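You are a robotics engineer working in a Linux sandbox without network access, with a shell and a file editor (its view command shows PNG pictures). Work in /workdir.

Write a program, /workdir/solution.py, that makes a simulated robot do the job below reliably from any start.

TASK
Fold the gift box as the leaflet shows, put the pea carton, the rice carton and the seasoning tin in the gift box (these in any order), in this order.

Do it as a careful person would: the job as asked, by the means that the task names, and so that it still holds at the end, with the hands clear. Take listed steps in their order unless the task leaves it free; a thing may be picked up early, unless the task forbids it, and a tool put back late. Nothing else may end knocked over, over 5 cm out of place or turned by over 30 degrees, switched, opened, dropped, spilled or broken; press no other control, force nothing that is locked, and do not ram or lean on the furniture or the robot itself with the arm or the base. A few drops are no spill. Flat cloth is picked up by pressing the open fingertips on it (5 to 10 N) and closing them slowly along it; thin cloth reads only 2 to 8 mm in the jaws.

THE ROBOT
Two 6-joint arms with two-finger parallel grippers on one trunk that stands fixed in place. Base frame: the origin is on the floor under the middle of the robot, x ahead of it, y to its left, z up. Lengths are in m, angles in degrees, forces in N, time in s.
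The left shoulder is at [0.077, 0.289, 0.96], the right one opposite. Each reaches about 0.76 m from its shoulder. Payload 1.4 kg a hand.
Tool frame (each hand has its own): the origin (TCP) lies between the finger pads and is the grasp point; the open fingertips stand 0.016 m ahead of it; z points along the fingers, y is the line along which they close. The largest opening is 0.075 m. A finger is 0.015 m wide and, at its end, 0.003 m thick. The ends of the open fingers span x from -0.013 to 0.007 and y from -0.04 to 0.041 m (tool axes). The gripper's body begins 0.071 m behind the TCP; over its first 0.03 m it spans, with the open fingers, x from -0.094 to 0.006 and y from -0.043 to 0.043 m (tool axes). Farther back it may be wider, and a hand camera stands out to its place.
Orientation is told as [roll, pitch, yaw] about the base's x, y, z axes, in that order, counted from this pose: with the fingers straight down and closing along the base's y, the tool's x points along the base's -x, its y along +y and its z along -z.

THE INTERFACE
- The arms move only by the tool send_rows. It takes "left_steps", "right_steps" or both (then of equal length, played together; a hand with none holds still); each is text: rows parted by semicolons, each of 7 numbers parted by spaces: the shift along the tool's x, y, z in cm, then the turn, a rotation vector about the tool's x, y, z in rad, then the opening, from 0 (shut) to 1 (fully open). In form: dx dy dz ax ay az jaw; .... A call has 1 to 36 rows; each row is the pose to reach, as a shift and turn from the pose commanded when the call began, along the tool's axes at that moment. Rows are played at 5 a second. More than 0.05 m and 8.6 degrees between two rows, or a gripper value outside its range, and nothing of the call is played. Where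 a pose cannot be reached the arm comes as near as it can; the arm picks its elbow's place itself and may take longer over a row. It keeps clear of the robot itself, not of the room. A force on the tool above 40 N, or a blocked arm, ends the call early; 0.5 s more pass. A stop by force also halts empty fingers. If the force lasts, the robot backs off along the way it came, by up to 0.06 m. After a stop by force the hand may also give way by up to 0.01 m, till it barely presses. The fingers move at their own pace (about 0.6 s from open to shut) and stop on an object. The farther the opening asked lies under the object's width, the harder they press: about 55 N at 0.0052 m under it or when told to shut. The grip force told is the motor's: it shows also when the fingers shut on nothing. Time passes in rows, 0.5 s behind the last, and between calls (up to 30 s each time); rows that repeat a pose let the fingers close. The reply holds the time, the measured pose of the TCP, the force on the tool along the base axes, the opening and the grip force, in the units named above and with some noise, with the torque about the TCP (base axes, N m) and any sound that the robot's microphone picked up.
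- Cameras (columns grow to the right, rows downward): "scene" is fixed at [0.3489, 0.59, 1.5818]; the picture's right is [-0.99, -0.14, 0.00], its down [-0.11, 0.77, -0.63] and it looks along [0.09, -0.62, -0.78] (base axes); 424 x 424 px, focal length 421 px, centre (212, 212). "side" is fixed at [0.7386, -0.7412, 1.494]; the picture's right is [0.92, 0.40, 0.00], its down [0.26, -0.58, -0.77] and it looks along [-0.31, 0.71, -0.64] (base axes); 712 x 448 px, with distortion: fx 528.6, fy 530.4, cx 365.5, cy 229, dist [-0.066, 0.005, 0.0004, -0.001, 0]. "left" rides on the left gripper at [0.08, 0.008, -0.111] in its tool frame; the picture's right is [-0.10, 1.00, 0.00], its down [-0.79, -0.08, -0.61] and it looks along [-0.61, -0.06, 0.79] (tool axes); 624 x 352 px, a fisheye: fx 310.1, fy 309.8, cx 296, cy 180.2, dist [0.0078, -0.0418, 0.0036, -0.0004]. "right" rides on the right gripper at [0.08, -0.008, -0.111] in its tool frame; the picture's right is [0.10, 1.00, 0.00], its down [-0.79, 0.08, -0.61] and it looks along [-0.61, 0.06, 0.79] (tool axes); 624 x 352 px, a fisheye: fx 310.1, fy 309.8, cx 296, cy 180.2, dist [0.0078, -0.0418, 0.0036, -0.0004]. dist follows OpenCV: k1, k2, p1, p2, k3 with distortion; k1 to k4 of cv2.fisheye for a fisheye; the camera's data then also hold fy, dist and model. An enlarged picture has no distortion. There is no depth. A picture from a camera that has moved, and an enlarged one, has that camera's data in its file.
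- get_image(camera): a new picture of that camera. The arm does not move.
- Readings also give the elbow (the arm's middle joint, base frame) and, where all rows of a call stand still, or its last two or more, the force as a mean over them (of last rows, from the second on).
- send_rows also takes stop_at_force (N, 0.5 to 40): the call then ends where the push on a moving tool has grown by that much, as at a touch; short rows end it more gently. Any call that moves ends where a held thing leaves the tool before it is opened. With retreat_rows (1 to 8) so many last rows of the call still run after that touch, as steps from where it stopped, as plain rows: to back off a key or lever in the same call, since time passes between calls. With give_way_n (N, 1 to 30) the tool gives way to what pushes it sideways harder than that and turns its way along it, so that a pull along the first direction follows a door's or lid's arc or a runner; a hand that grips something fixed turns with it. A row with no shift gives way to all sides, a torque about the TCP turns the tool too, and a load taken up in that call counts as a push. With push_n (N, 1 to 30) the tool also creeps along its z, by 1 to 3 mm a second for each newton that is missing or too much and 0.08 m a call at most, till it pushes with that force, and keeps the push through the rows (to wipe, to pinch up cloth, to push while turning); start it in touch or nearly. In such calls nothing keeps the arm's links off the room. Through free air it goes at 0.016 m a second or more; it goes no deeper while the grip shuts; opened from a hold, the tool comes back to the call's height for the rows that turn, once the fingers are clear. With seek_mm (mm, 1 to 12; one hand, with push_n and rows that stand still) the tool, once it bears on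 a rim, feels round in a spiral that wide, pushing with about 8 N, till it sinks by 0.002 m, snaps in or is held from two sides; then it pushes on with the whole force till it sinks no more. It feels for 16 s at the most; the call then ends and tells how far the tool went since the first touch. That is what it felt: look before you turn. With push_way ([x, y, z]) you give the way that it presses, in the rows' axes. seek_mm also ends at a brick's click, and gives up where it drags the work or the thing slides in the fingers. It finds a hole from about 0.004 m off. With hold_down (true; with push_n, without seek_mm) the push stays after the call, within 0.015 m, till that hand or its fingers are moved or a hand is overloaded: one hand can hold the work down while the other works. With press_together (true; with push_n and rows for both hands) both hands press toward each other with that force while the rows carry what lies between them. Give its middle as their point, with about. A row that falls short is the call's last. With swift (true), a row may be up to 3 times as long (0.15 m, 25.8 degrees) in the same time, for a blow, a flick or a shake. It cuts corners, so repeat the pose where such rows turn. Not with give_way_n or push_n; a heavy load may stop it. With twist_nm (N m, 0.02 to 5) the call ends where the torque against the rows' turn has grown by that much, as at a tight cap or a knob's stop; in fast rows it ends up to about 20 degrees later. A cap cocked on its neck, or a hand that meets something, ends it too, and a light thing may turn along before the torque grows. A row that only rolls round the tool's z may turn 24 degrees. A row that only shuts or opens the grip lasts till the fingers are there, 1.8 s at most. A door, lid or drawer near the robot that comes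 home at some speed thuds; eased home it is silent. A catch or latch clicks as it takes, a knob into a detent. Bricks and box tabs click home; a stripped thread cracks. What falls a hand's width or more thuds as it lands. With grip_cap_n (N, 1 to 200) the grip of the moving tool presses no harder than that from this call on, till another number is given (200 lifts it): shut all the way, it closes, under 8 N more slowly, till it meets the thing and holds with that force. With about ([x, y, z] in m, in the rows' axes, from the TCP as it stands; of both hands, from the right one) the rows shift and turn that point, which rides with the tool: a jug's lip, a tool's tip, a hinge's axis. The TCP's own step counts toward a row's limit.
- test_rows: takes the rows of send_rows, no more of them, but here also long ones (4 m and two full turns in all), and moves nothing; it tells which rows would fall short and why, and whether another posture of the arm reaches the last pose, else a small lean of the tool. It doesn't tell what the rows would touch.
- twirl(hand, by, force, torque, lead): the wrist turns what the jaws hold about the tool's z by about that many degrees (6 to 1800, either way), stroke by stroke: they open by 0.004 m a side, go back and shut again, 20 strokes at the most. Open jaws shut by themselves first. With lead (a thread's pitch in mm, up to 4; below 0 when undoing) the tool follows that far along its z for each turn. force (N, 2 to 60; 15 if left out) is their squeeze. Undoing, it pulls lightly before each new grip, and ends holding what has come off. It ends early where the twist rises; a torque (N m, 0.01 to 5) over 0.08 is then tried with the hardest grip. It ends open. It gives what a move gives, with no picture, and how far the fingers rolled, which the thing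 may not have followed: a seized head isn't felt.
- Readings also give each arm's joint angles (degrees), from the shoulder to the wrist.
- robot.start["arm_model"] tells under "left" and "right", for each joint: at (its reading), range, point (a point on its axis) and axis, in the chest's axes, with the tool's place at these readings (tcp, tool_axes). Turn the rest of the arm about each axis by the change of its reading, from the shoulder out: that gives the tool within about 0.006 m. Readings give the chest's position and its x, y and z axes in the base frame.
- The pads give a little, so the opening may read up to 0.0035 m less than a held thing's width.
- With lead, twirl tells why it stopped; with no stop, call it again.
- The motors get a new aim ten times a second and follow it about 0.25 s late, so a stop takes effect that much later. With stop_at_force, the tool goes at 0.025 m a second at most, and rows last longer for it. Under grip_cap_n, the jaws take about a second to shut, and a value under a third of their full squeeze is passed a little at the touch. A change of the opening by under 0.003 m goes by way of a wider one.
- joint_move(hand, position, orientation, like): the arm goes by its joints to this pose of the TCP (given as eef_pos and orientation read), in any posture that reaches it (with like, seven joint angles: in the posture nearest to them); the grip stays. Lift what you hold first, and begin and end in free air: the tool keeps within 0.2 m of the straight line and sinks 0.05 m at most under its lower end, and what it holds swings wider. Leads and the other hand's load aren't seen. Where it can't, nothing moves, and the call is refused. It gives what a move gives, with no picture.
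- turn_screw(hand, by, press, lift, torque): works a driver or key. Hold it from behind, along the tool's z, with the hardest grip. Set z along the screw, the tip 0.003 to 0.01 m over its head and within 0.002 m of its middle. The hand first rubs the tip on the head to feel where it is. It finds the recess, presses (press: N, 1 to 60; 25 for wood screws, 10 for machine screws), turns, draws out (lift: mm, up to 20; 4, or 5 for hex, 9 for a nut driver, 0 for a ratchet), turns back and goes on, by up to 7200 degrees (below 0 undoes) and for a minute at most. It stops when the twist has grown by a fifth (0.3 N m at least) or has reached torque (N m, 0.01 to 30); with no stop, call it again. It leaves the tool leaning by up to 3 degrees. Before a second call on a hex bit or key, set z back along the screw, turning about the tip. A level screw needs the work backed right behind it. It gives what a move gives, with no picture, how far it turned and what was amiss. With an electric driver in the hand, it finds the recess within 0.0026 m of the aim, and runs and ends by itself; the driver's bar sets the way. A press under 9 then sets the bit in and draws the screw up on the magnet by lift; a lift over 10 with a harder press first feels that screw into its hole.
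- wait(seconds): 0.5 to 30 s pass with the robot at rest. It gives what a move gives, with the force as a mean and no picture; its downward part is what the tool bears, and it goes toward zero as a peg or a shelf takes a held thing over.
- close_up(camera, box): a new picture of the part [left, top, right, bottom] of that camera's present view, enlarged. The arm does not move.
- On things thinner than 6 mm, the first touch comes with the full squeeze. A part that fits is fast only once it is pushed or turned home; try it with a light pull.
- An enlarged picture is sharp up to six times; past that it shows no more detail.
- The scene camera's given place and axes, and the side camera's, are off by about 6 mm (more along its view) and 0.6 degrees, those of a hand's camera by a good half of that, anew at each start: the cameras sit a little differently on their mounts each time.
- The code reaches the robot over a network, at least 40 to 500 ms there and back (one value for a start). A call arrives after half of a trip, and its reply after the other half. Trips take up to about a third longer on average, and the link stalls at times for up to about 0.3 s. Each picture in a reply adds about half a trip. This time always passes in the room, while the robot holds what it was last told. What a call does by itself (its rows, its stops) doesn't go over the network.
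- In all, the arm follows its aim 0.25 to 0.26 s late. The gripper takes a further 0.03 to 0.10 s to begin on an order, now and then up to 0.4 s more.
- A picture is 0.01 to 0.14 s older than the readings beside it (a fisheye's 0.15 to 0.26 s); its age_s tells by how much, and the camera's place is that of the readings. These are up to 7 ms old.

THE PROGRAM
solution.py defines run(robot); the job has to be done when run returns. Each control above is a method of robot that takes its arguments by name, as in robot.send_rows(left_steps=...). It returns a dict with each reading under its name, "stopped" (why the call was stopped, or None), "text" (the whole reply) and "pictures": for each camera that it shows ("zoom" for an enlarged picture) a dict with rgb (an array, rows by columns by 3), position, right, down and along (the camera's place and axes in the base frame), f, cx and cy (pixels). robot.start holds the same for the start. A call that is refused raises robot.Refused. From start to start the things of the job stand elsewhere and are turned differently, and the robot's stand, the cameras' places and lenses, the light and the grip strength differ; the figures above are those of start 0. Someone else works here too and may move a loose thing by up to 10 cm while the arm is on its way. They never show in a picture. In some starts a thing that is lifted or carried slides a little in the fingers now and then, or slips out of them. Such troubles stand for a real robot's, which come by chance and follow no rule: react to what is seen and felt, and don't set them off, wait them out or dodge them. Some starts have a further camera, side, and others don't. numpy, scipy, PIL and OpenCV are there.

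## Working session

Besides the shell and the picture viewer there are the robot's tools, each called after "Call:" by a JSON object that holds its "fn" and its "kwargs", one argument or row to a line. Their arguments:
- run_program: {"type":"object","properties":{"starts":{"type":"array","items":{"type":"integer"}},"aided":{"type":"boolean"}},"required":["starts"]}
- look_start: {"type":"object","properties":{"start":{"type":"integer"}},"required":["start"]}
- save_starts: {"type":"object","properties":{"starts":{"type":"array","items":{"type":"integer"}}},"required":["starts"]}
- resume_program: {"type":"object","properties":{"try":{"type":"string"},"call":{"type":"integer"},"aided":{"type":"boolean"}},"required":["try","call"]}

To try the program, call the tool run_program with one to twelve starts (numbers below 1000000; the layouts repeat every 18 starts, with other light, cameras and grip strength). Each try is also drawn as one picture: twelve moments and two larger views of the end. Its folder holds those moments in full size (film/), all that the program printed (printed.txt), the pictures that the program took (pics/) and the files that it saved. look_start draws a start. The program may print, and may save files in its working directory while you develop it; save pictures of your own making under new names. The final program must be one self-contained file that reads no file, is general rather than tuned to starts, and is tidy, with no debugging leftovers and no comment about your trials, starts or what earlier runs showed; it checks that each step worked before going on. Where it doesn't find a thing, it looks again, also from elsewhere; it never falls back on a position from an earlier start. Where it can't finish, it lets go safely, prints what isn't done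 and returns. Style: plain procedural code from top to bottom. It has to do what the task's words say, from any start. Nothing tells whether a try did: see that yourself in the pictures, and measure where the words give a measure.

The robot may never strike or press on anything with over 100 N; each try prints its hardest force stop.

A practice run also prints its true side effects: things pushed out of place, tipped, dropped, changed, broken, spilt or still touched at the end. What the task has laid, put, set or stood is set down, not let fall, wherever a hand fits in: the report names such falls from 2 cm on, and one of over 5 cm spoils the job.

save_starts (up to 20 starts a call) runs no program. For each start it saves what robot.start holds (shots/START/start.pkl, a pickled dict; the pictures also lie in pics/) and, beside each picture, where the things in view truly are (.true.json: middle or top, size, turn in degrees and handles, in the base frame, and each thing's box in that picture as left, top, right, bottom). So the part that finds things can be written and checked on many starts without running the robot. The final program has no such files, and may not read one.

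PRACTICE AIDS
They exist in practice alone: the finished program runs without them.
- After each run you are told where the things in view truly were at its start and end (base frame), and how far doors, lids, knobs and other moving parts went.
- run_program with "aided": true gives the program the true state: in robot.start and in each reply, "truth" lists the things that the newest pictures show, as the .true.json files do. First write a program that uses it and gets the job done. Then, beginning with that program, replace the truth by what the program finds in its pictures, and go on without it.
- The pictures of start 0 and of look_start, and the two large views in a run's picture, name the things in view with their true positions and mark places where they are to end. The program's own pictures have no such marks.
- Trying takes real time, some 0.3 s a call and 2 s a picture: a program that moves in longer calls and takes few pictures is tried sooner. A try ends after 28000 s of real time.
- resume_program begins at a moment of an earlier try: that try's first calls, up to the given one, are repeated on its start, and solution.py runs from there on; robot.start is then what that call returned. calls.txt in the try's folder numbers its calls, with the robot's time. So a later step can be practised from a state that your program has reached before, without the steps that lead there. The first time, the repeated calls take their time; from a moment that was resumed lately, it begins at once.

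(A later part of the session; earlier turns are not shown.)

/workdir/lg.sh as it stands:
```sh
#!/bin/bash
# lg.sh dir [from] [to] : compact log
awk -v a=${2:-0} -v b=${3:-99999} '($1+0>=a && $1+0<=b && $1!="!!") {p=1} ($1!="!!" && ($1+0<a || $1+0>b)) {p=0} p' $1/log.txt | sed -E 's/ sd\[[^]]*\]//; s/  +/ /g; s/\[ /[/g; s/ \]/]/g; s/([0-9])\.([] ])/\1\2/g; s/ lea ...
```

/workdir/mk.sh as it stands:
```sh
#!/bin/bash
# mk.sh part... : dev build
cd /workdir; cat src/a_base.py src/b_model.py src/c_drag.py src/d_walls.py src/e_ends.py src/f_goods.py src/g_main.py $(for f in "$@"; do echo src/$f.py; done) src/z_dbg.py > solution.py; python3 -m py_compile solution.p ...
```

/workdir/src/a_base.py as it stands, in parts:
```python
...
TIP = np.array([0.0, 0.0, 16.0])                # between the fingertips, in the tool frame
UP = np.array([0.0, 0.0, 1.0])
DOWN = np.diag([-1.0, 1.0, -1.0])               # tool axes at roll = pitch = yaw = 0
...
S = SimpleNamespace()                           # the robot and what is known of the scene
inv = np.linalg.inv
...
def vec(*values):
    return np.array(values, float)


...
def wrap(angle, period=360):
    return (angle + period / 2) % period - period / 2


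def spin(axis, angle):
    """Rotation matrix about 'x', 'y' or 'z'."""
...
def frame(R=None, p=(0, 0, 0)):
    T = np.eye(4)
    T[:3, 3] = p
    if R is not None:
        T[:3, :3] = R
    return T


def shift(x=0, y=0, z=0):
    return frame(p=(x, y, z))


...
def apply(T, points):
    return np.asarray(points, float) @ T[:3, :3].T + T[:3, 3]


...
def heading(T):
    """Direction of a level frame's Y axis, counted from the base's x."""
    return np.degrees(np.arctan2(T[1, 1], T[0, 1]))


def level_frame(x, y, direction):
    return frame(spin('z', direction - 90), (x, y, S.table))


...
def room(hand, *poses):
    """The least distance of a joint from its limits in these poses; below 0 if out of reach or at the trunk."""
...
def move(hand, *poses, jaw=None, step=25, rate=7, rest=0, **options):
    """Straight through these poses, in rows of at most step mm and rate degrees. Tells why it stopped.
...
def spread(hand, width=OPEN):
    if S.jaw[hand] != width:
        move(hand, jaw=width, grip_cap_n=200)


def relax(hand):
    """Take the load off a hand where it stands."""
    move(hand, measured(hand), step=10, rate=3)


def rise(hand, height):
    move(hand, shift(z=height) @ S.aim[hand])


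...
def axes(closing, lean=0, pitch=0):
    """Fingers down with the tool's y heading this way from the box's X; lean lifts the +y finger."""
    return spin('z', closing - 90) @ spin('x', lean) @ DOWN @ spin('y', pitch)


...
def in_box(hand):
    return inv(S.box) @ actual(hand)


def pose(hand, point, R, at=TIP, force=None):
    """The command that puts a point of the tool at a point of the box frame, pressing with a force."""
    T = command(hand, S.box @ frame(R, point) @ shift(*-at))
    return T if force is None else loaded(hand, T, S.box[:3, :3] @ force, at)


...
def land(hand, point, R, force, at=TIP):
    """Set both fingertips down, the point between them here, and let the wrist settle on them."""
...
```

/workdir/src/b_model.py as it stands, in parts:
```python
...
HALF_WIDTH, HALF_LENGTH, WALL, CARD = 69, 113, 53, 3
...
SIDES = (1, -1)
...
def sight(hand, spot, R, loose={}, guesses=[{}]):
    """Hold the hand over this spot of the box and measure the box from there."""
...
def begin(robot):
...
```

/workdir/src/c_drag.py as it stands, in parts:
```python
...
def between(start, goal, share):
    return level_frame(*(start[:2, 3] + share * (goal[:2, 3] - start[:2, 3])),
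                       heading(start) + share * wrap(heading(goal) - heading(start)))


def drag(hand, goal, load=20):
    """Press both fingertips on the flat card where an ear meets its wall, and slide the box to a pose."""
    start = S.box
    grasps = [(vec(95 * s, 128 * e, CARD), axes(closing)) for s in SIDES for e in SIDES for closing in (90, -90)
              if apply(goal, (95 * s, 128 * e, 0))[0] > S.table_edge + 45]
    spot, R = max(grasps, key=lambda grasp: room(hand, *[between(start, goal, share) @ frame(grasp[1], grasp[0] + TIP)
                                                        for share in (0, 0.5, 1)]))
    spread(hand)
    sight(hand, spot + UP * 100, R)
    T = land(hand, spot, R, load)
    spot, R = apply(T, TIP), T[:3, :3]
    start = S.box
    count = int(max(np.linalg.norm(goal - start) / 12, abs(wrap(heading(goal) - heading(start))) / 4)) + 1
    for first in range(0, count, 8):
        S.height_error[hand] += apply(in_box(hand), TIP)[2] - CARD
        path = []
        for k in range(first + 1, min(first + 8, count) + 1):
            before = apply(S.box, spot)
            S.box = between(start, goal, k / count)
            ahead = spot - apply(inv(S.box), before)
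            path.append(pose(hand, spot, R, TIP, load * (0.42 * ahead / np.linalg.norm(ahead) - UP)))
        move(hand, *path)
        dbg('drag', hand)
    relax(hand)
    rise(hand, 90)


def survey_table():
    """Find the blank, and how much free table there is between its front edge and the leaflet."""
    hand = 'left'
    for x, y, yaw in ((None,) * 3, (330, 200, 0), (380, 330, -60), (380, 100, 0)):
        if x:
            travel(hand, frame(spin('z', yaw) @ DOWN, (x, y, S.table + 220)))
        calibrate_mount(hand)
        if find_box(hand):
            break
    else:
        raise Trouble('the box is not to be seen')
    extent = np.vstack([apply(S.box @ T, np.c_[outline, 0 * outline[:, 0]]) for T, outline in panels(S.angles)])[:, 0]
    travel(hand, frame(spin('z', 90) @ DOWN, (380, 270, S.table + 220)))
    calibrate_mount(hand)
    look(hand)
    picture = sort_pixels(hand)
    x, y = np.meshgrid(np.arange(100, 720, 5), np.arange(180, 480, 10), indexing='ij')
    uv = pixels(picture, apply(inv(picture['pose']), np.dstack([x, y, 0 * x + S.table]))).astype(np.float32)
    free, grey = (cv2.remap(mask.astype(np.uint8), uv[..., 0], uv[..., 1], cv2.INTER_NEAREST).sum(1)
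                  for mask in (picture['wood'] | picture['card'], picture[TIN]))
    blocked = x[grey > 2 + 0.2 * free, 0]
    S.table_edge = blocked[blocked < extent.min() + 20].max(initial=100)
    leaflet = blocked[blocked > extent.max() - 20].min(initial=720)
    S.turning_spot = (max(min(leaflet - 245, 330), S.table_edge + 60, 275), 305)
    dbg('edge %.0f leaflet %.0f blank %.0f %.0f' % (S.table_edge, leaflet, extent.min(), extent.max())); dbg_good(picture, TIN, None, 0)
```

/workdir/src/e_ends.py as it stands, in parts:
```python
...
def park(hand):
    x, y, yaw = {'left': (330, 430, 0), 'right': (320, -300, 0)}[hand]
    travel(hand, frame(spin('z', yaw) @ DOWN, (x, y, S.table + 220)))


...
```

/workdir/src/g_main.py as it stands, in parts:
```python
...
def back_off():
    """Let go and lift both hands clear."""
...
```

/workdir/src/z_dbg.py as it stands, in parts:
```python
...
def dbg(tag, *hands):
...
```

```bash
cd /workdir && awk '$1+0>=14 && $1+0<=24' runs/046_start1/moves.txt | cut -c1-210; W=150 ./lg.sh runs/046_start1 21 62 | sed 's/ | box \(\[[^]]*\] h[-0-9]*\).*/ \1/' | grep -v good | head -14;  for s in 7 11 4; do W=150 ./lg.sh runs/046_start$s 8 50 | sed 's/ | box \(\[[^]]*\] h[-0-9]*\).*/ \1/' | grep -A1 drag | grep -v "^--"; done
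```

```text
 16.1 l at [366.5 -23.  758.8] rpy [  -0.4   -0.1 -143.4] aim-at [-37.4  27.  -54.9] rot [4.3 9.2 0.2] F [-0.7  0.3 19.8] M [-0.08, -0.06, 0.01] o74.9 g0 q [ 52.  51.  83.  47.  90. -91.]
 18.8 l at [375.7  -8.9 761.8] rpy [   0.     0.2 -138.9] aim-at [-12.3 145.6 -45.6] rot [12.4  6.8 24.6] F [ 0.4 -0.9  0.9] M [-0.05, -0.02, 0.03] o74.9 g0 q [ 50.  50.  84.  46.  90. -89.]
 20.9 l at [393.9  63.7 760.7] rpy [  -0.2    0.2 -121. ] aim-at [-13.4 183.4 -34. ] rot [ 8.9  6.3 32.8] F [-0.4  1.8  0.6] M [-0.06, -0.04, -0.01] o74.9 g0 q [ 41.  46.  93.  42.  90. -80.]
 23.2 l at [391.2  65.2 843.2] rpy [  -1.4    0.4 -121. ] aim-at [ 2.7 -1.5  7.5] rot [-0.8 -0.9 -0. ] F [ 1.2 -2.6  0.5] M [-0.04, -0.03, -0.02] o74.9 g0 q [ 42.  38.  86.  58.  90. -80.]
 21 drag | l tip [-241.2 -98.9 1.9] F [2 0 1] o74.9 g0 [357, 194, 742] h139
 24 fit9 none
 24 fit10 143/0.000 d[-12.5 8.5 -1.7 0.8 0.1 -1.5] 
 26 fit11 144/0.000 d[2.1 -2.1 -0.7 -0.4 -0.4 -1.5] 
 29 fit12 109/0.000 d[2.5 -2 -1.8 -0.4 0.6 1.9] 
 36 land2 | l tip [93.6 -125.6 0.6] F [1 0 19] o74.6 g0 [357, 194, 742] h139
 38 drag | l tip [92.7 -123.3 1.4] F [-7 -6 20] o74.6 g0 [310, 278, 742] h160
 40 drag | l tip [94.2 -123.7 4] F [-6 -6 20] o74.6 g0 [290, 310, 742] h168
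 45 fit13 122/0.000 d[-5.4 5.8 3.8 0.4 0.1 -12.8] 
 47 fit14 118/0.000 d[0.2 -2.1 0.8 -0.2 0.3 1.4] w+ -1~2(0) w- -0~2(-0)
 53 land2 | l tip [91 36.7 0.8] F [0 -1 24] o74.9 g0 [289, 311, 741] h-12
 59 pinch | l tip [90.4 36.8 1.4] lean 2.0 F [1 -1 24] o66.8 g13 [289, 308, 741] h-13
 61 tilt | l tip [78 35.8 18.3] lean -37.8 F [-1 -1 22] o55.6 g0 [290, 310, 741] h-13
 17 drag | l tip [-86.7 114.5 2] lean -2.2 F [3 -13 18] o73.8 g0 [422, 146, 742] h52
 19 drag | l tip [-61 81.8 8.3] lean -10.1 F [12 -12 29] o73.5 g0 [422, 146, 742] h52
 21 drag | l tip [-47.3 82.1 3.6] lean -9.9 F [15 -6 25] o73.9 g0 [422, 146, 742] h52
 26 fit11 7/0.727 d[7.8 -6.1 0.9 -0.2 -0.9 -2.7] 
 38 drag | l tip [-92.3 126.4 3.4] F [7 -5 20] o74.9 g0 [387, 214, 742] h30
 40 drag | l tip [-95.1 125.5 2.7] F [7 1 19] o74.8 g0 [349, 283, 742] h8
 44 fit15 129/0.000 d[-1.2 -20.3 -2.1 -0.6 1.1 9.2] 
 19 drag | l tip [-88.4 129.5 1.8] F [-1 -7 18] o74.9 g0 [420, 232, 742] h55
 21 drag | l tip [-80.4 129.9 2] F [-2 -7 18] o74.9 g0 [380, 257, 742] h30
 22 drag | l tip [-80.8 129.8 2.5] F [-7 0 21] o74.9 g0 [362, 266, 742] h21
 27 fit10 147/0.000 d[28.8 -39.1 1.2 0.8 -0.2 20.1] 
 40 drag | l tip [99 123.3 2] F [2 10 20] o74.5 g0 [328, 288, 742] h7
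 45 fit13 114/0.000 d[-3.8 -12.8 0.5 -1.3 0.3 6] 
 15 drag | l tip [97 128.7 2.6] F [-3 7 20] o74.5 g0 [353, 301, 742] h45
 18 drag | l tip [98.6 127.3 1.7] F [-5 6 19] o74.5 g0 [331, 283, 742] h22
 18 drag | l tip [102 123.8 2.3] F [-2 7 22] o74.5 g0 [316, 272, 742] h19
 23 fit8 7/0.000 d[-9.8 2.6 -1 0.2 1.1 1.3] 
 34 drag | l tip [93.4 119.1 1.7] F [-4 4 20] o75.1 g0 [322, 297, 742] h5
 40 fit12 73/0.000 d[-13.7 -1 0.5 -0.9 1.1 6.2] 
```

```bash
cd /workdir && python3 - <<'E'
s=open('src/c_drag.py').read()
s=s[:s.index('def drag(')]+'''def drag(hand, goal, load=14, spots=((95, 128), (-95, 128))):
    """Press both fingertips on the flat card, each on a panel of its own, and slide the box to a pose."""
    start = S.box
    grasps = [(vec(x, y * e, CARD), axes(closing)) for x, y in spots for e in SIDES for closing in (90, -90)
              if apply(goal, (x, y * e, 0))[0] > S.table_edge + 45]
    spot, R = max(grasps, key=lambda grasp: room(hand, *[between(start, goal, share) @ frame(grasp[1], grasp[0] + TIP)
                                                        for share in (0, 0.5, 1)]))
    spread(hand)
    sight(hand, spot + UP * 100, R)
    T = land(hand, spot, R, load)
    spot, R = apply(T, TIP), T[:3, :3]
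    start, friction = S.box, 0.3
    count = int(max(np.linalg.norm(goal - start) / 12, abs(wrap(heading(goal) - heading(start))) / 4)) + 1
    for first in range(0, count, 4):
        path = []
        for k in range(first + 1, min(first + 4, count) + 1):
            before = apply(S.box, spot)
            S.box = between(start, goal, k / count)
            ahead = spot - apply(inv(S.box), before)
            path.append(pose(hand, spot, R, TIP, load * (friction * ahead / np.linalg.norm(ahead) - UP)))
        stopped = move(hand, *path)
        dbg('drag', hand)
        lag = apply(in_box(hand), TIP) - spot
        if stopped or np.linalg.norm(lag) > 35:
            break
        S.height_error[hand] += lag[2]
        force = S.reply[hand + '_contact_force']
        friction = np.clip(np.hypot(*force[:2]) / max(force[2], 1), 0.2, 0.5)
    S.box = S.box @ shift(*lag[:2])
    relax(hand)
    rise(hand, 90)


'''+s[s.index('def survey_table('):]
open('src/c_drag.py','w').write(s)
E
cat > src/x5.py <<'E'


def run(robot):
    begin(robot)
    survey_table(); park('right')
    home = S.box
    goal = level_frame(*S.turning_spot, 180 * round(heading(S.box) / 180))
    for load, spots in ((10, ((95, 128), (-95, 128))), (10, ((0, 170),)), (16, ((0, 170),)), (16, ((95, 128), (-95, 128)))):
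        for target in (goal, home):
            turn0 = wrap(heading(target) - heading(S.box))
            try:
                drag('left', target, load, spots)
                sight('left', vec(0, 0, 150), S.box[:3, :3].T @ spin('z', -60) @ DOWN)
            except Trouble as t:
                dbg('TROUBLE %s' % t); back_off(); continue
            dbg('RESULT load %d %s turn %.0f left %.0f off %s' % (load, spots[0], turn0, wrap(heading(target) - heading(S.box)), target[:2, 3] - S.box[:2, 3]))
E
./mk.sh x5
```

```text
(no output)
```

Call:
{"fn": "run_program", "kwargs": {
  "starts": [1,7]
}}

```text
start 1: the program ran to its end; ended at 158 s after 126 calls; force stops 1, the hardest at 40 N; side effects: none; picture: runs/047_start1/film.png
truly, at the start (base frame, m): gift box middle [0.365, 0.141, 0.741], turned -52.0 degrees; pea carton middle [0.45, -0.229, 0.772], turned 82.0 degrees; gift box inside top [0.368, 0.144, 0.743], turned -52.0 degrees; rice carton middle [0.533, -0.24, 0.772], turned 82.0 degrees; seasoning tin middle [0.475, -0.349, 0.772], turned -8.0 degrees; gift box front wall middle [0.289, 0.083, 0.741], turned to 0.0 degrees (shut 90.0, open 0.0); gift box right front ear middle [0.376, -0.028, 0.741], turned to 0.0 degrees (shut 90.0, open 0.0); gift box left front ear middle [0.204, 0.195, 0.741], turned to 0.0 degrees (shut 90.0, open 0.0); gift box right outer wall middle [0.45, 0.03, 0.741], turned to 0.0 degrees (shut 90.0, open 0.0); gift box left outer wall middle [0.28, 0.252, 0.741], turned to 0.0 degrees (shut 90.0, open 0.0); gift box back wall middle [0.441, 0.199, 0.741], turned to 0.0 degrees (shut 90.0, open 0.0); gift box right wall top middle [0.469, 0.006, 0.741], turned to 0.0 degrees (shut 90.0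, open 0.0); gift box left wall top middle [0.261, 0.276, 0.741], turned to 0.0 degrees (shut 90.0, open 0.0); gift box right inner wall middle [0.487, -0.017, 0.741], turned to 0.0 degrees (shut 90.0, open 0.0); gift box right back ear middle [0.526, 0.087, 0.741], turned to 0.0 degrees (shut 90.0, open 0.0); gift box left inner wall middle [0.243, 0.299, 0.741], turned to 0.0 degrees (shut 90.0, open 0.0)
truly, at the end (base frame, m): gift box middle [0.349, 0.189, 0.742], turned -42.0 degrees; pea carton middle [0.45, -0.229, 0.772], turned 82.0 degrees; gift box inside top [0.352, 0.192, 0.743], turned -42.0 degrees; rice carton middle [0.533, -0.24, 0.772], turned 82.0 degrees; seasoning tin middle [0.475, -0.349, 0.772], turned -8.0 degrees; gift box front wall middle [0.285, 0.118, 0.742], turned to -0.0 degrees (shut 90.0, open 0.0); gift box back wall middle [0.413, 0.26, 0.742], turned to 0.2 degrees (shut 90.0, open 0.0); gift box right outer wall middle [0.453, 0.095, 0.742], turned to 0.0 degrees (shut 90.0, open 0.0); gift box right wall top middle [0.475, 0.075, 0.742], turned to 0.3 degrees (shut 90.0, open 0.0); gift box right front ear middle [0.39, 0.024, 0.742], turned to 0.1 degrees (shut 90.0, open 0.0); gift box right back ear middle [0.516, 0.164, 0.742], turned to 0.1 degrees (shut 90.0, open 0.0); gift box left outer wall middle [0.245, 0.283, 0.742], turned to -0.0 degrees (shut 90.0, open 0.0); gift box right inner wall middle [0.496, 0.055, 0.742], turned to -0.1 degrees (shut 90.0, open 0.0); gift box left front ear middle [0.181, 0.213, 0.742], turned to 0.4 degrees (shut 90.0, open 0.0); gift box left back ear middle [0.308, 0.353, 0.742], turned to 0.2 degrees (shut 90.0, open 0.0); gift box left wall top middle [0.223, 0.303, 0.742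], turned to -0.0 degrees (shut 90.0, open 0.0)
truly, parts that move: gift box front wall turns from 90 (shut) to 0 (open) degrees: 0 at the start, -0.1 to 0.4 on the way, -0 at the end; gift box right front ear turns from 90 (shut) to 0 (open) degrees: 0 at the start, -0.1 to 0.3 on the way, 0.1 at the end; gift box left front ear turns from 90 (shut) to 0 (open) degrees: 0 at the start, 0 to 0.5 on the way, 0.4 at the end; gift box right outer wall turns from 90 (shut) to 0 (open) degrees: 0 at the start, -0.1 to 0.1 on the way, 0 at the end; gift box left outer wall turns from 90 (shut) to 0 (open) degrees: 0 at the start, 0 to 0.2 on the way, -0 at the end; gift box back wall turns from 90 (shut) to 0 (open) degrees: 0 at the start, 0 to 0.3 on the way, 0.2 at the end; gift box right wall top turns from 90 (shut) to 0 (open) degrees: 0 at the start, -0.1 to 0.6 on the way, 0.3 at the end; gift box left wall top turns from 90 (shut) to 0 (open) degrees: 0 at the start, 0 to 0 on the way, -0 at the end

start 7: the program ran to its end; ended at 152 s after 143 calls; force stops 0; side effects: none; picture: runs/047_start7/film.png
truly, at the start (base frame, m): gift box middle [0.446, 0.097, 0.741], turned 69.0 degrees; pea carton middle [0.464, -0.302, 0.772], turned -176.0 degrees; gift box inside top [0.442, 0.098, 0.743], turned 69.0 degrees; rice carton middle [0.458, -0.219, 0.772], turned -176.0 degrees; seasoning tin middle [0.577, -0.252, 0.772], turned 94.0 degrees; gift box left back ear middle [0.307, 0.0, 0.741], turned to 0.0 degrees (shut 90.0, open 0.0); gift box back wall middle [0.357, 0.132, 0.741], turned to 0.0 degrees (shut 90.0, open 0.0); gift box left outer wall middle [0.395, -0.034, 0.741], turned to 0.0 degrees (shut 90.0, open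 0.0); gift box left wall top middle [0.384, -0.061, 0.741], turned to 0.0 degrees (shut 90.0, open 0.0); gift box left inner wall middle [0.374, -0.089, 0.741], turned to 0.0 degrees (shut 90.0, open 0.0); gift box right back ear middle [0.409, 0.262, 0.741], turned to 0.0 degrees (shut 90.0, open 0.0); gift box left front ear middle [0.483, -0.069, 0.741], turned to 0.0 degrees (shut 90.0, open 0.0); gift box front wall middle [0.535, 0.062, 0.741], turned to 0.0 degrees (shut 90.0, open 0.0); gift box right outer wall middle [0.497, 0.227, 0.741], turned to 0.0 degrees (shut 90.0, open 0.0); gift box right wall top middle [0.508, 0.255, 0.741], turned to 0.0 degrees (shut 90.0, open 0.0); gift box right inner wall middle [0.519, 0.282, 0.741], turned to 0.0 degrees (shut 90.0, open 0.0)
truly, at the end (base frame, m): gift box middle [0.414, 0.106, 0.742], turned 53.0 degrees; pea carton middle [0.464, -0.302, 0.772], turned -176.0 degrees; gift box inside top [0.411, 0.108, 0.743], turned 53.0 degrees; rice carton middle [0.458, -0.219, 0.772], turned -176.0 degrees; seasoning tin middle [0.577, -0.252, 0.772], turned 94.0 degrees; gift box front wall middle [0.491, 0.048, 0.742], turned to 0.2 degrees (shut 90.0, open 0.0); gift box back wall middle [0.338, 0.163, 0.741], turned to -0.0 degrees (shut 90.0, open 0.0); gift box right outer wall middle [0.499, 0.217, 0.742], turned to 0.0 degrees (shut 90.0, open 0.0); gift box left outer wall middle [0.33, -0.006, 0.742], turned to 0.0 degrees (shut 90.0, open 0.0); gift box right front ear middle [0.574, 0.161, 0.742], turned to 0.1 degrees (shut 90.0, open 0.0); gift box right wall top middle [0.517, 0.241, 0.742], turned to 0.2 degrees (shut 90.0, open 0.0); gift box right back ear middle [0.424, 0.275, 0.741],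 turned to -0.0 degrees (shut 90.0, open 0.0); gift box left front ear middle [0.404, -0.064, 0.742], turned to 0.2 degrees (shut 90.0, open 0.0); gift box left back ear middle [0.254, 0.05, 0.742], turned to 0.0 degrees (shut 90.0, open 0.0); gift box left wall top middle [0.312, -0.03, 0.742], turned to -0.0 degrees (shut 90.0, open 0.0); gift box right inner wall middle [0.535, 0.264, 0.742], turned to -0.1 degrees (shut 90.0, open 0.0)
truly, parts that move: gift box left back ear turns from 90 (shut) to 0 (open) degrees: 0 at the start, 0 to 0.1 on the way, 0 at the end; gift box back wall turns from 90 (shut) to 0 (open) degrees: 0 at the start, -0.3 to 0.2 on the way, -0 at the end; gift box left outer wall turns from 90 (shut) to 0 (open) degrees: 0 at the start, -0.4 to 0.1 on the way, 0 at the end; gift box left wall top turns from 90 (shut) to 0 (open) degrees: 0 at the start, 0 to 0 on the way, -0 at the end; gift box left inner wall turns from 90 (shut) to 0 (open) degrees: 0 at the start, 0 to 0 on the way, 0 at the end; gift box right back ear turns from 90 (shut) to 0 (open) degrees: 0 at the start, -0.4 to 0.8 on the way, -0 at the end; gift box left front ear turns from 90 (shut) to 0 (open) degrees: 0 at the start, 0 to 0.2 on the way, 0.2 at the end; gift box front wall turns from 90 (shut) to 0 (open) degrees: 0 at the start, 0 to 0.2 on the way, 0.2 at the end
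```

```bash
cd /workdir; ls runs | tail -8; grep -E "RESULT|TROUBLE|!!" runs/047_start*/log.txt; wc -l src/*.py; cat mk.sh; cat src/x5.py
```

```text
045_start11
045_start7
046_start1
046_start11
046_start4
046_start7
047_start1
047_start7
runs/047_start1/log.txt:  25 RESULT load 10 (95, 128) turn 52 left 40 off [-60.5  26.5]
runs/047_start1/log.txt:  42 RESULT load 10 (95, 128) turn -12 left -6 off [-10.1 -36.6]
runs/047_start1/log.txt:  60 RESULT load 10 (0, 170) turn 45 left 11 off [-12.1   5.8]
runs/047_start1/log.txt:  78 RESULT load 10 (0, 170) turn -40 left -7 off [  9.  -25.3]
runs/047_start1/log.txt:  98 RESULT load 16 (0, 170) turn 44 left 10 off [-7.3 -2.3]
runs/047_start1/log.txt: 119 RESULT load 16 (0, 170) turn -41 left -8 off [  4.  -12.8]
runs/047_start1/log.txt:   !! ['stopped in row 2 (left hand): the force on the tool passed its limit at 40 N (the readings are from after the stop); the commanded']
runs/047_start1/log.txt: 138 RESULT load 16 (95, 128) turn 43 left 18 off [-32.9   8.8]
runs/047_start1/log.txt: 158 RESULT load 16 (95, 128) turn -33 left -8 off [ 10.5 -43.8]
runs/047_start7/log.txt:  23 RESULT load 10 (95, 128) turn -70 left -35 off [-28.2  88.1]
runs/047_start7/log.txt:  40 RESULT load 10 (95, 128) turn 35 left 18 off [ 43.2 -13. ]
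runs/047_start7/log.txt:  60 RESULT load 10 (0, 170) turn -52 left -46 off [-52.  160.6]
runs/047_start7/log.txt:  76 RESULT load 10 (0, 170) turn 24 left 19 off [ 47.1 -22.8]
runs/047_start7/log.txt:  96 RESULT load 16 (0, 170) turn -52 left -35 off [-27.2 114.7]
runs/047_start7/log.txt: 115 RESULT load 16 (0, 170) turn 35 left 24 off [ 65.3 -43.8]
runs/047_start7/log.txt: 132 RESULT load 16 (95, 128) turn -47 left -7 off [ 3.5 26.5]
runs/047_start7/log.txt: 152 RESULT load 16 (95, 128) turn 63 left 19 off [40.8 -8.4]
  291 src/a_base.py
  329 src/b_model.py
   67 src/c_drag.py
  105 src/d_walls.py
  252 src/e_ends.py
  230 src/f_goods.py
   68 src/g_main.py
    1 src/state.py
   23 src/x1.py
   16 src/x2.py
   19 src/x3.py
    9 src/x4.py
   16 src/x5.py
   73 src/z_dbg.py
 1499 total
#!/bin/bash
# mk.sh part... : dev build
cd /workdir; cat src/a_base.py src/b_model.py src/c_drag.py src/d_walls.py src/e_ends.py src/f_goods.py src/g_main.py $(for f in "$@"; do echo src/$f.py; done) src/z_dbg.py > solution.py; python3 -m py_compile solution.py


def run(robot):
    begin(robot)
    survey_table(); park('right')
    home = S.box
    goal = level_frame(*S.turning_spot, 180 * round(heading(S.box) / 180))
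    for load, spots in ((10, ((95, 128), (-95, 128))), (10, ((0, 170),)), (16, ((0, 170),)), (16, ((95, 128), (-95, 128)))):
        for target in (goal, home):
            turn0 = wrap(heading(target) - heading(S.box))
            try:
                drag('left', target, load, spots)
                sight('left', vec(0, 0, 150), S.box[:3, :3].T @ spin('z', -60) @ DOWN)
            except Trouble as t:
                dbg('TROUBLE %s' % t); back_off(); continue
            dbg('RESULT load %d %s turn %.0f left %.0f off %s' % (load, spots[0], turn0, wrap(heading(target) - heading(S.box)), target[:2, 3] - S.box[:2, 3]))
```

```bash
cd /workdir; cat src/a_base.py
```

```text
"""Fold the gift box as its leaflet shows, then set the two cartons and the tin in it.

Lengths are in mm, angles in degrees, poses are 4 x 4 matrices. The box frame lies on the table
under the middle of the box's floor, with Y along the box and Z up.
"""
from types import SimpleNamespace

import cv2
import numpy as np
from scipy.spatial.transform import Rotation

HANDS = ('left', 'right')
OPEN = 75.0                                     # widest opening of the jaws
TIP = np.array([0.0, 0.0, 16.0])                # between the fingertips, in the tool frame
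UP = np.array([0.0, 0.0, 1.0])
DOWN = np.diag([-1.0, 1.0, -1.0])               # tool axes at roll = pitch = yaw = 0
JOINTS = [0, 1, 3, 4, 5, 6]                     # the joints that move, of the seven that are read
STIFFNESS = np.array([80, 80, 80, 10, 10, 10])  # of those joints, N m / rad

S = SimpleNamespace()                           # the robot and what is known of the scene
inv = np.linalg.inv


class Trouble(Exception):
    """A step did not work, even after retries."""


# ---------------------------------------------------------------- geometry

def vec(*values):
    return np.array(values, float)


def sin(angle):
    return np.sin(np.radians(angle))


def cos(angle):
    return np.cos(np.radians(angle))


def wrap(angle, period=360):
    return (angle + period / 2) % period - period / 2


def spin(axis, angle):
    """Rotation matrix about 'x', 'y' or 'z'."""
    i, j = {'x': (1, 2), 'y': (2, 0), 'z': (0, 1)}[axis]
    R = np.eye(3)
    R[i, i] = R[j, j] = cos(angle)
    R[j, i], R[i, j] = sin(angle), -sin(angle)
    return R


def frame(R=None, p=(0, 0, 0)):
    T = np.eye(4)
    T[:3, 3] = p
    if R is not None:
        T[:3, :3] = R
    return T


def shift(x=0, y=0, z=0):
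    return frame(p=(x, y, z))


def turn(axis, angle):
    return frame(spin(axis, angle))


def apply(T, points):
    return np.asarray(points, float) @ T[:3, :3].T + T[:3, 3]


def about(R, pivot):
    return frame(R, pivot - R @ pivot)


def rotvec(R):
    return Rotation.from_matrix(R).as_rotvec(degrees=True)


def rotmat(v):
    return Rotation.from_rotvec(v, degrees=True).as_matrix()


def heading(T):
    """Direction of a level frame's Y axis, counted from the base's x."""
    return np.degrees(np.arctan2(T[1, 1], T[0, 1]))


def level_frame(x, y, direction):
    return frame(spin('z', direction - 90), (x, y, S.table))


# ---------------------------------------------------------------- arm model

def forward(hand, q):
    """Tool pose and Jacobian (mm and rad for each rad) at these joint angles."""
    model = S.model[hand]
    T = shift(*S.chest)
    points, axes = [], []
    for joint, angle in zip(JOINTS, q):
        point, axis = 1000 * vec(*model['point'][joint]), vec(*model['axis'][joint])
        axis /= np.linalg.norm(axis)
        points.append(apply(T, point))
        axes.append(T[:3, :3] @ axis)
        T = T @ about(rotmat(axis * (angle - model['at'][joint])), point)
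    T = T @ frame(rotmat(rotvec(np.array(model['tool_axes']).T)), 1000 * vec(*model['tcp']))
    return T, np.vstack([np.cross(axes, T[:3, 3] - points).T, np.transpose(axes)])


def joints_for(hand, T):
    q = vec(*S.reply[hand + '_joint angles'])[JOINTS]
    scale = vec(.001, .001, .001, 1, 1, 1)
    for _ in range(40):
        now, J = forward(hand, q)
        error = np.r_[T[:3, 3] - now[:3, 3], np.radians(rotvec(T[:3, :3] @ now[:3, :3].T))] * scale
        if np.abs(error).max() < 1e-5:
            break
        J = J * scale[:, None]
        step = np.degrees(np.linalg.solve(J.T @ J + 1e-5 * np.eye(6), J.T @ error))
        q += step * min(1, 20 / np.abs(step).max())
    return q


def room(hand, *poses):
    """The least distance of a joint from its limits in these poses; below 0 if out of reach or at the trunk."""
    limits, least = np.array(S.model[hand]['range'])[JOINTS], 99
    for T in poses:
        q = joints_for(hand, T)
        if np.abs(forward(hand, q)[0] - T).max() > 0.05:
            return -99
        camera, wrist = apply(T, [(80, 0, -111), (-44, 0, -131)])[:, 0]
        least = min(least, *wrap(q) - limits[:, 0], *limits[:, 1] - wrap(q), camera - 180, wrist - 230)
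    return least


def loaded(hand, T, force, at=TIP):
    """The command that makes the soft arm, standing at T, exert this force at a point of the tool."""
    q = joints_for(hand, T)
    torque = forward(hand, q)[1].T @ np.r_[force, np.cross(T[:3, :3] @ at, force)] / 1000
    return forward(hand, q + np.degrees(torque / STIFFNESS))[0]


# ---------------------------------------------------------------- moving

def measured(hand):
    R = Rotation.from_euler('xyz', S.reply[hand + '_orientation'], degrees=True).as_matrix()
    return frame(R @ DOWN, 1000 * vec(*S.reply[hand + '_eef_pos']))


def opening(hand):
    return 1000 * S.reply[hand + '_opening']


def take_reply(reply):
    S.reply = reply
    dbg_reply(reply)
    S.clicks += sum(line.count('click') for line in reply['text'].splitlines() if line.startswith('heard'))
    if reply.get('stopped'):
        S.aim = {hand: measured(hand) for hand in HANDS}
    return reply.get('stopped')


def wait(seconds):
    take_reply(S.robot.wait(seconds=seconds))


def travel(hand, goal):
    """Through free air, by the joints. The hand leans about its fingertips where the pose is out of reach."""
    leans = [vec(x, y, 0) for x in range(-30, 31, 10) for y in range(-30, 31, 10)]
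    for lean in sorted(leans, key=np.linalg.norm):
        T = about(rotmat(lean), apply(goal, TIP)) @ goal
        if room(hand, T) > 1:
            angles = Rotation.from_matrix(T[:3, :3] @ DOWN).as_euler('xyz', degrees=True)
            try:
                reply = S.robot.joint_move(hand=hand, position=(T[:3, 3] / 1000).tolist(), orientation=angles.tolist())
            except S.robot.Refused:
                dbg('refused %s %s %s room %.0f' % (hand, T[:3, 3], angles, room(hand, T)))
                continue
            if lean.any(): dbg('leaned %s %s' % (lean, T[:3, 3]))  # dbg
            S.aim[hand] = T
            return take_reply(reply)
    raise Trouble('the %s hand cannot get where it should' % hand)


def move(hand, *poses, jaw=None, step=25, rate=7, rest=0, **options):
    """Straight through these poses, in rows of at most step mm and rate degrees. Tells why it stopped.

    jaw is one opening, or one for each pose."""
    poses = poses or [S.aim[hand]]
    rows, last = [], S.aim[hand]
    for T, width in zip(poses, np.broadcast_to(S.jaw[hand] if jaw is None else jaw, len(poses))):
        way, twist = T[:3, 3] - last[:3, 3], rotvec(last[:3, :3].T @ T[:3, :3])
        count = int(max(np.linalg.norm(way) / step, np.linalg.norm(twist) / rate) - 1e-6) + 1
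        rows += [(frame(last[:3, :3] @ rotmat(twist * k / count), last[:3, 3] + way * k / count), width)
                 for k in range(1, count + 1)]
        last = T
    rows += rows[-1:] * rest
    for first in range(0, len(rows), 36):
        part = rows[first:first + 36]
        steps = [(inv(S.aim[hand]) @ T, width) for T, width in part]
        text = ';'.join(' '.join('%.4f' % v for v in (*D[:3, 3] / 10, *np.radians(rotvec(D[:3, :3])), width / OPEN))
                        for D, width in steps)
        S.aim[hand], S.jaw[hand] = part[-1]
        stopped = take_reply(S.robot.send_rows(**{hand + '_steps': text}, **options))
        if stopped:
            return stopped
    return None


def arrive(hand, T, **options):
    """Move to T in free air and take out what the soft joints lag behind."""
    stopped = move(hand, T, **options)
    if not stopped:
        now = measured(hand)
        way, twist = T[:3, 3] - now[:3, 3], rotvec(T[:3, :3] @ now[:3, :3].T)
        if 1 < np.linalg.norm(way) < 15:
            stopped = move(hand, frame(rotmat(0.7 * twist) @ T[:3, :3], T[:3, 3] + 0.8 * way))
    return stopped


def grip(hand, force=200):
    move(hand, jaw=0, grip_cap_n=force)
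    return opening(hand)


def spread(hand, width=OPEN):
    if S.jaw[hand] != width:
        move(hand, jaw=width, grip_cap_n=200)


def relax(hand):
    """Take the load off a hand where it stands."""
    move(hand, measured(hand), step=10, rate=3)


def rise(hand, height):
    move(hand, shift(z=height) @ S.aim[hand])


# ---------------------------------------------------------------- poses in the box frame

def axes(closing, lean=0, pitch=0):
    """Fingers down with the tool's y heading this way from the box's X; lean lifts the +y finger."""
    return spin('z', closing - 90) @ spin('x', lean) @ DOWN @ spin('y', pitch)


def finger(side, width):
    """The inner face of one fingertip, in the tool frame."""
    return TIP + vec(0, side * width / 2, 0)


def command(hand, T):
    """What the arm has to read when its tool truly is at T."""
    return frame(S.tilt[hand].T @ T[:3, :3], apply(T, TIP) + UP * S.height_error[hand]) @ shift(*-TIP)


def actual(hand):
    """Where the tool truly is."""
    T = measured(hand)
    return frame(S.tilt[hand] @ T[:3, :3], apply(T, TIP) - UP * S.height_error[hand]) @ shift(*-TIP)


def in_box(hand):
    return inv(S.box) @ actual(hand)


def pose(hand, point, R, at=TIP, force=None):
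    """The command that puts a point of the tool at a point of the box frame, pressing with a force."""
    T = command(hand, S.box @ frame(R, point) @ shift(*-at))
    return T if force is None else loaded(hand, T, S.box[:3, :3] @ force, at)


def press(hand, at, force):
    """Press straight down with a point of the tool, from the pose in which the hand now stands."""
    return move(hand, loaded(hand, measured(hand), -UP * force, at), step=6, rate=3, rest=1)


def land(hand, point, R, force, at=TIP):
    """Set both fingertips down, the point between them here, and let the wrist settle on them."""
    arrive(hand, pose(hand, point + UP * 10, R))
    move(hand, pose(hand, point, R), pose(hand, point, R, force=-UP * force), step=6, rate=3)
    press(hand, at, force)
    dbg('land2', hand)
    error = apply(in_box(hand), TIP)[2] - point[2]
    if abs(error) > 12:
        raise Trouble('the %s hand did not come down where it should' % hand)
    S.height_error[hand] += error
    return in_box(hand)
```

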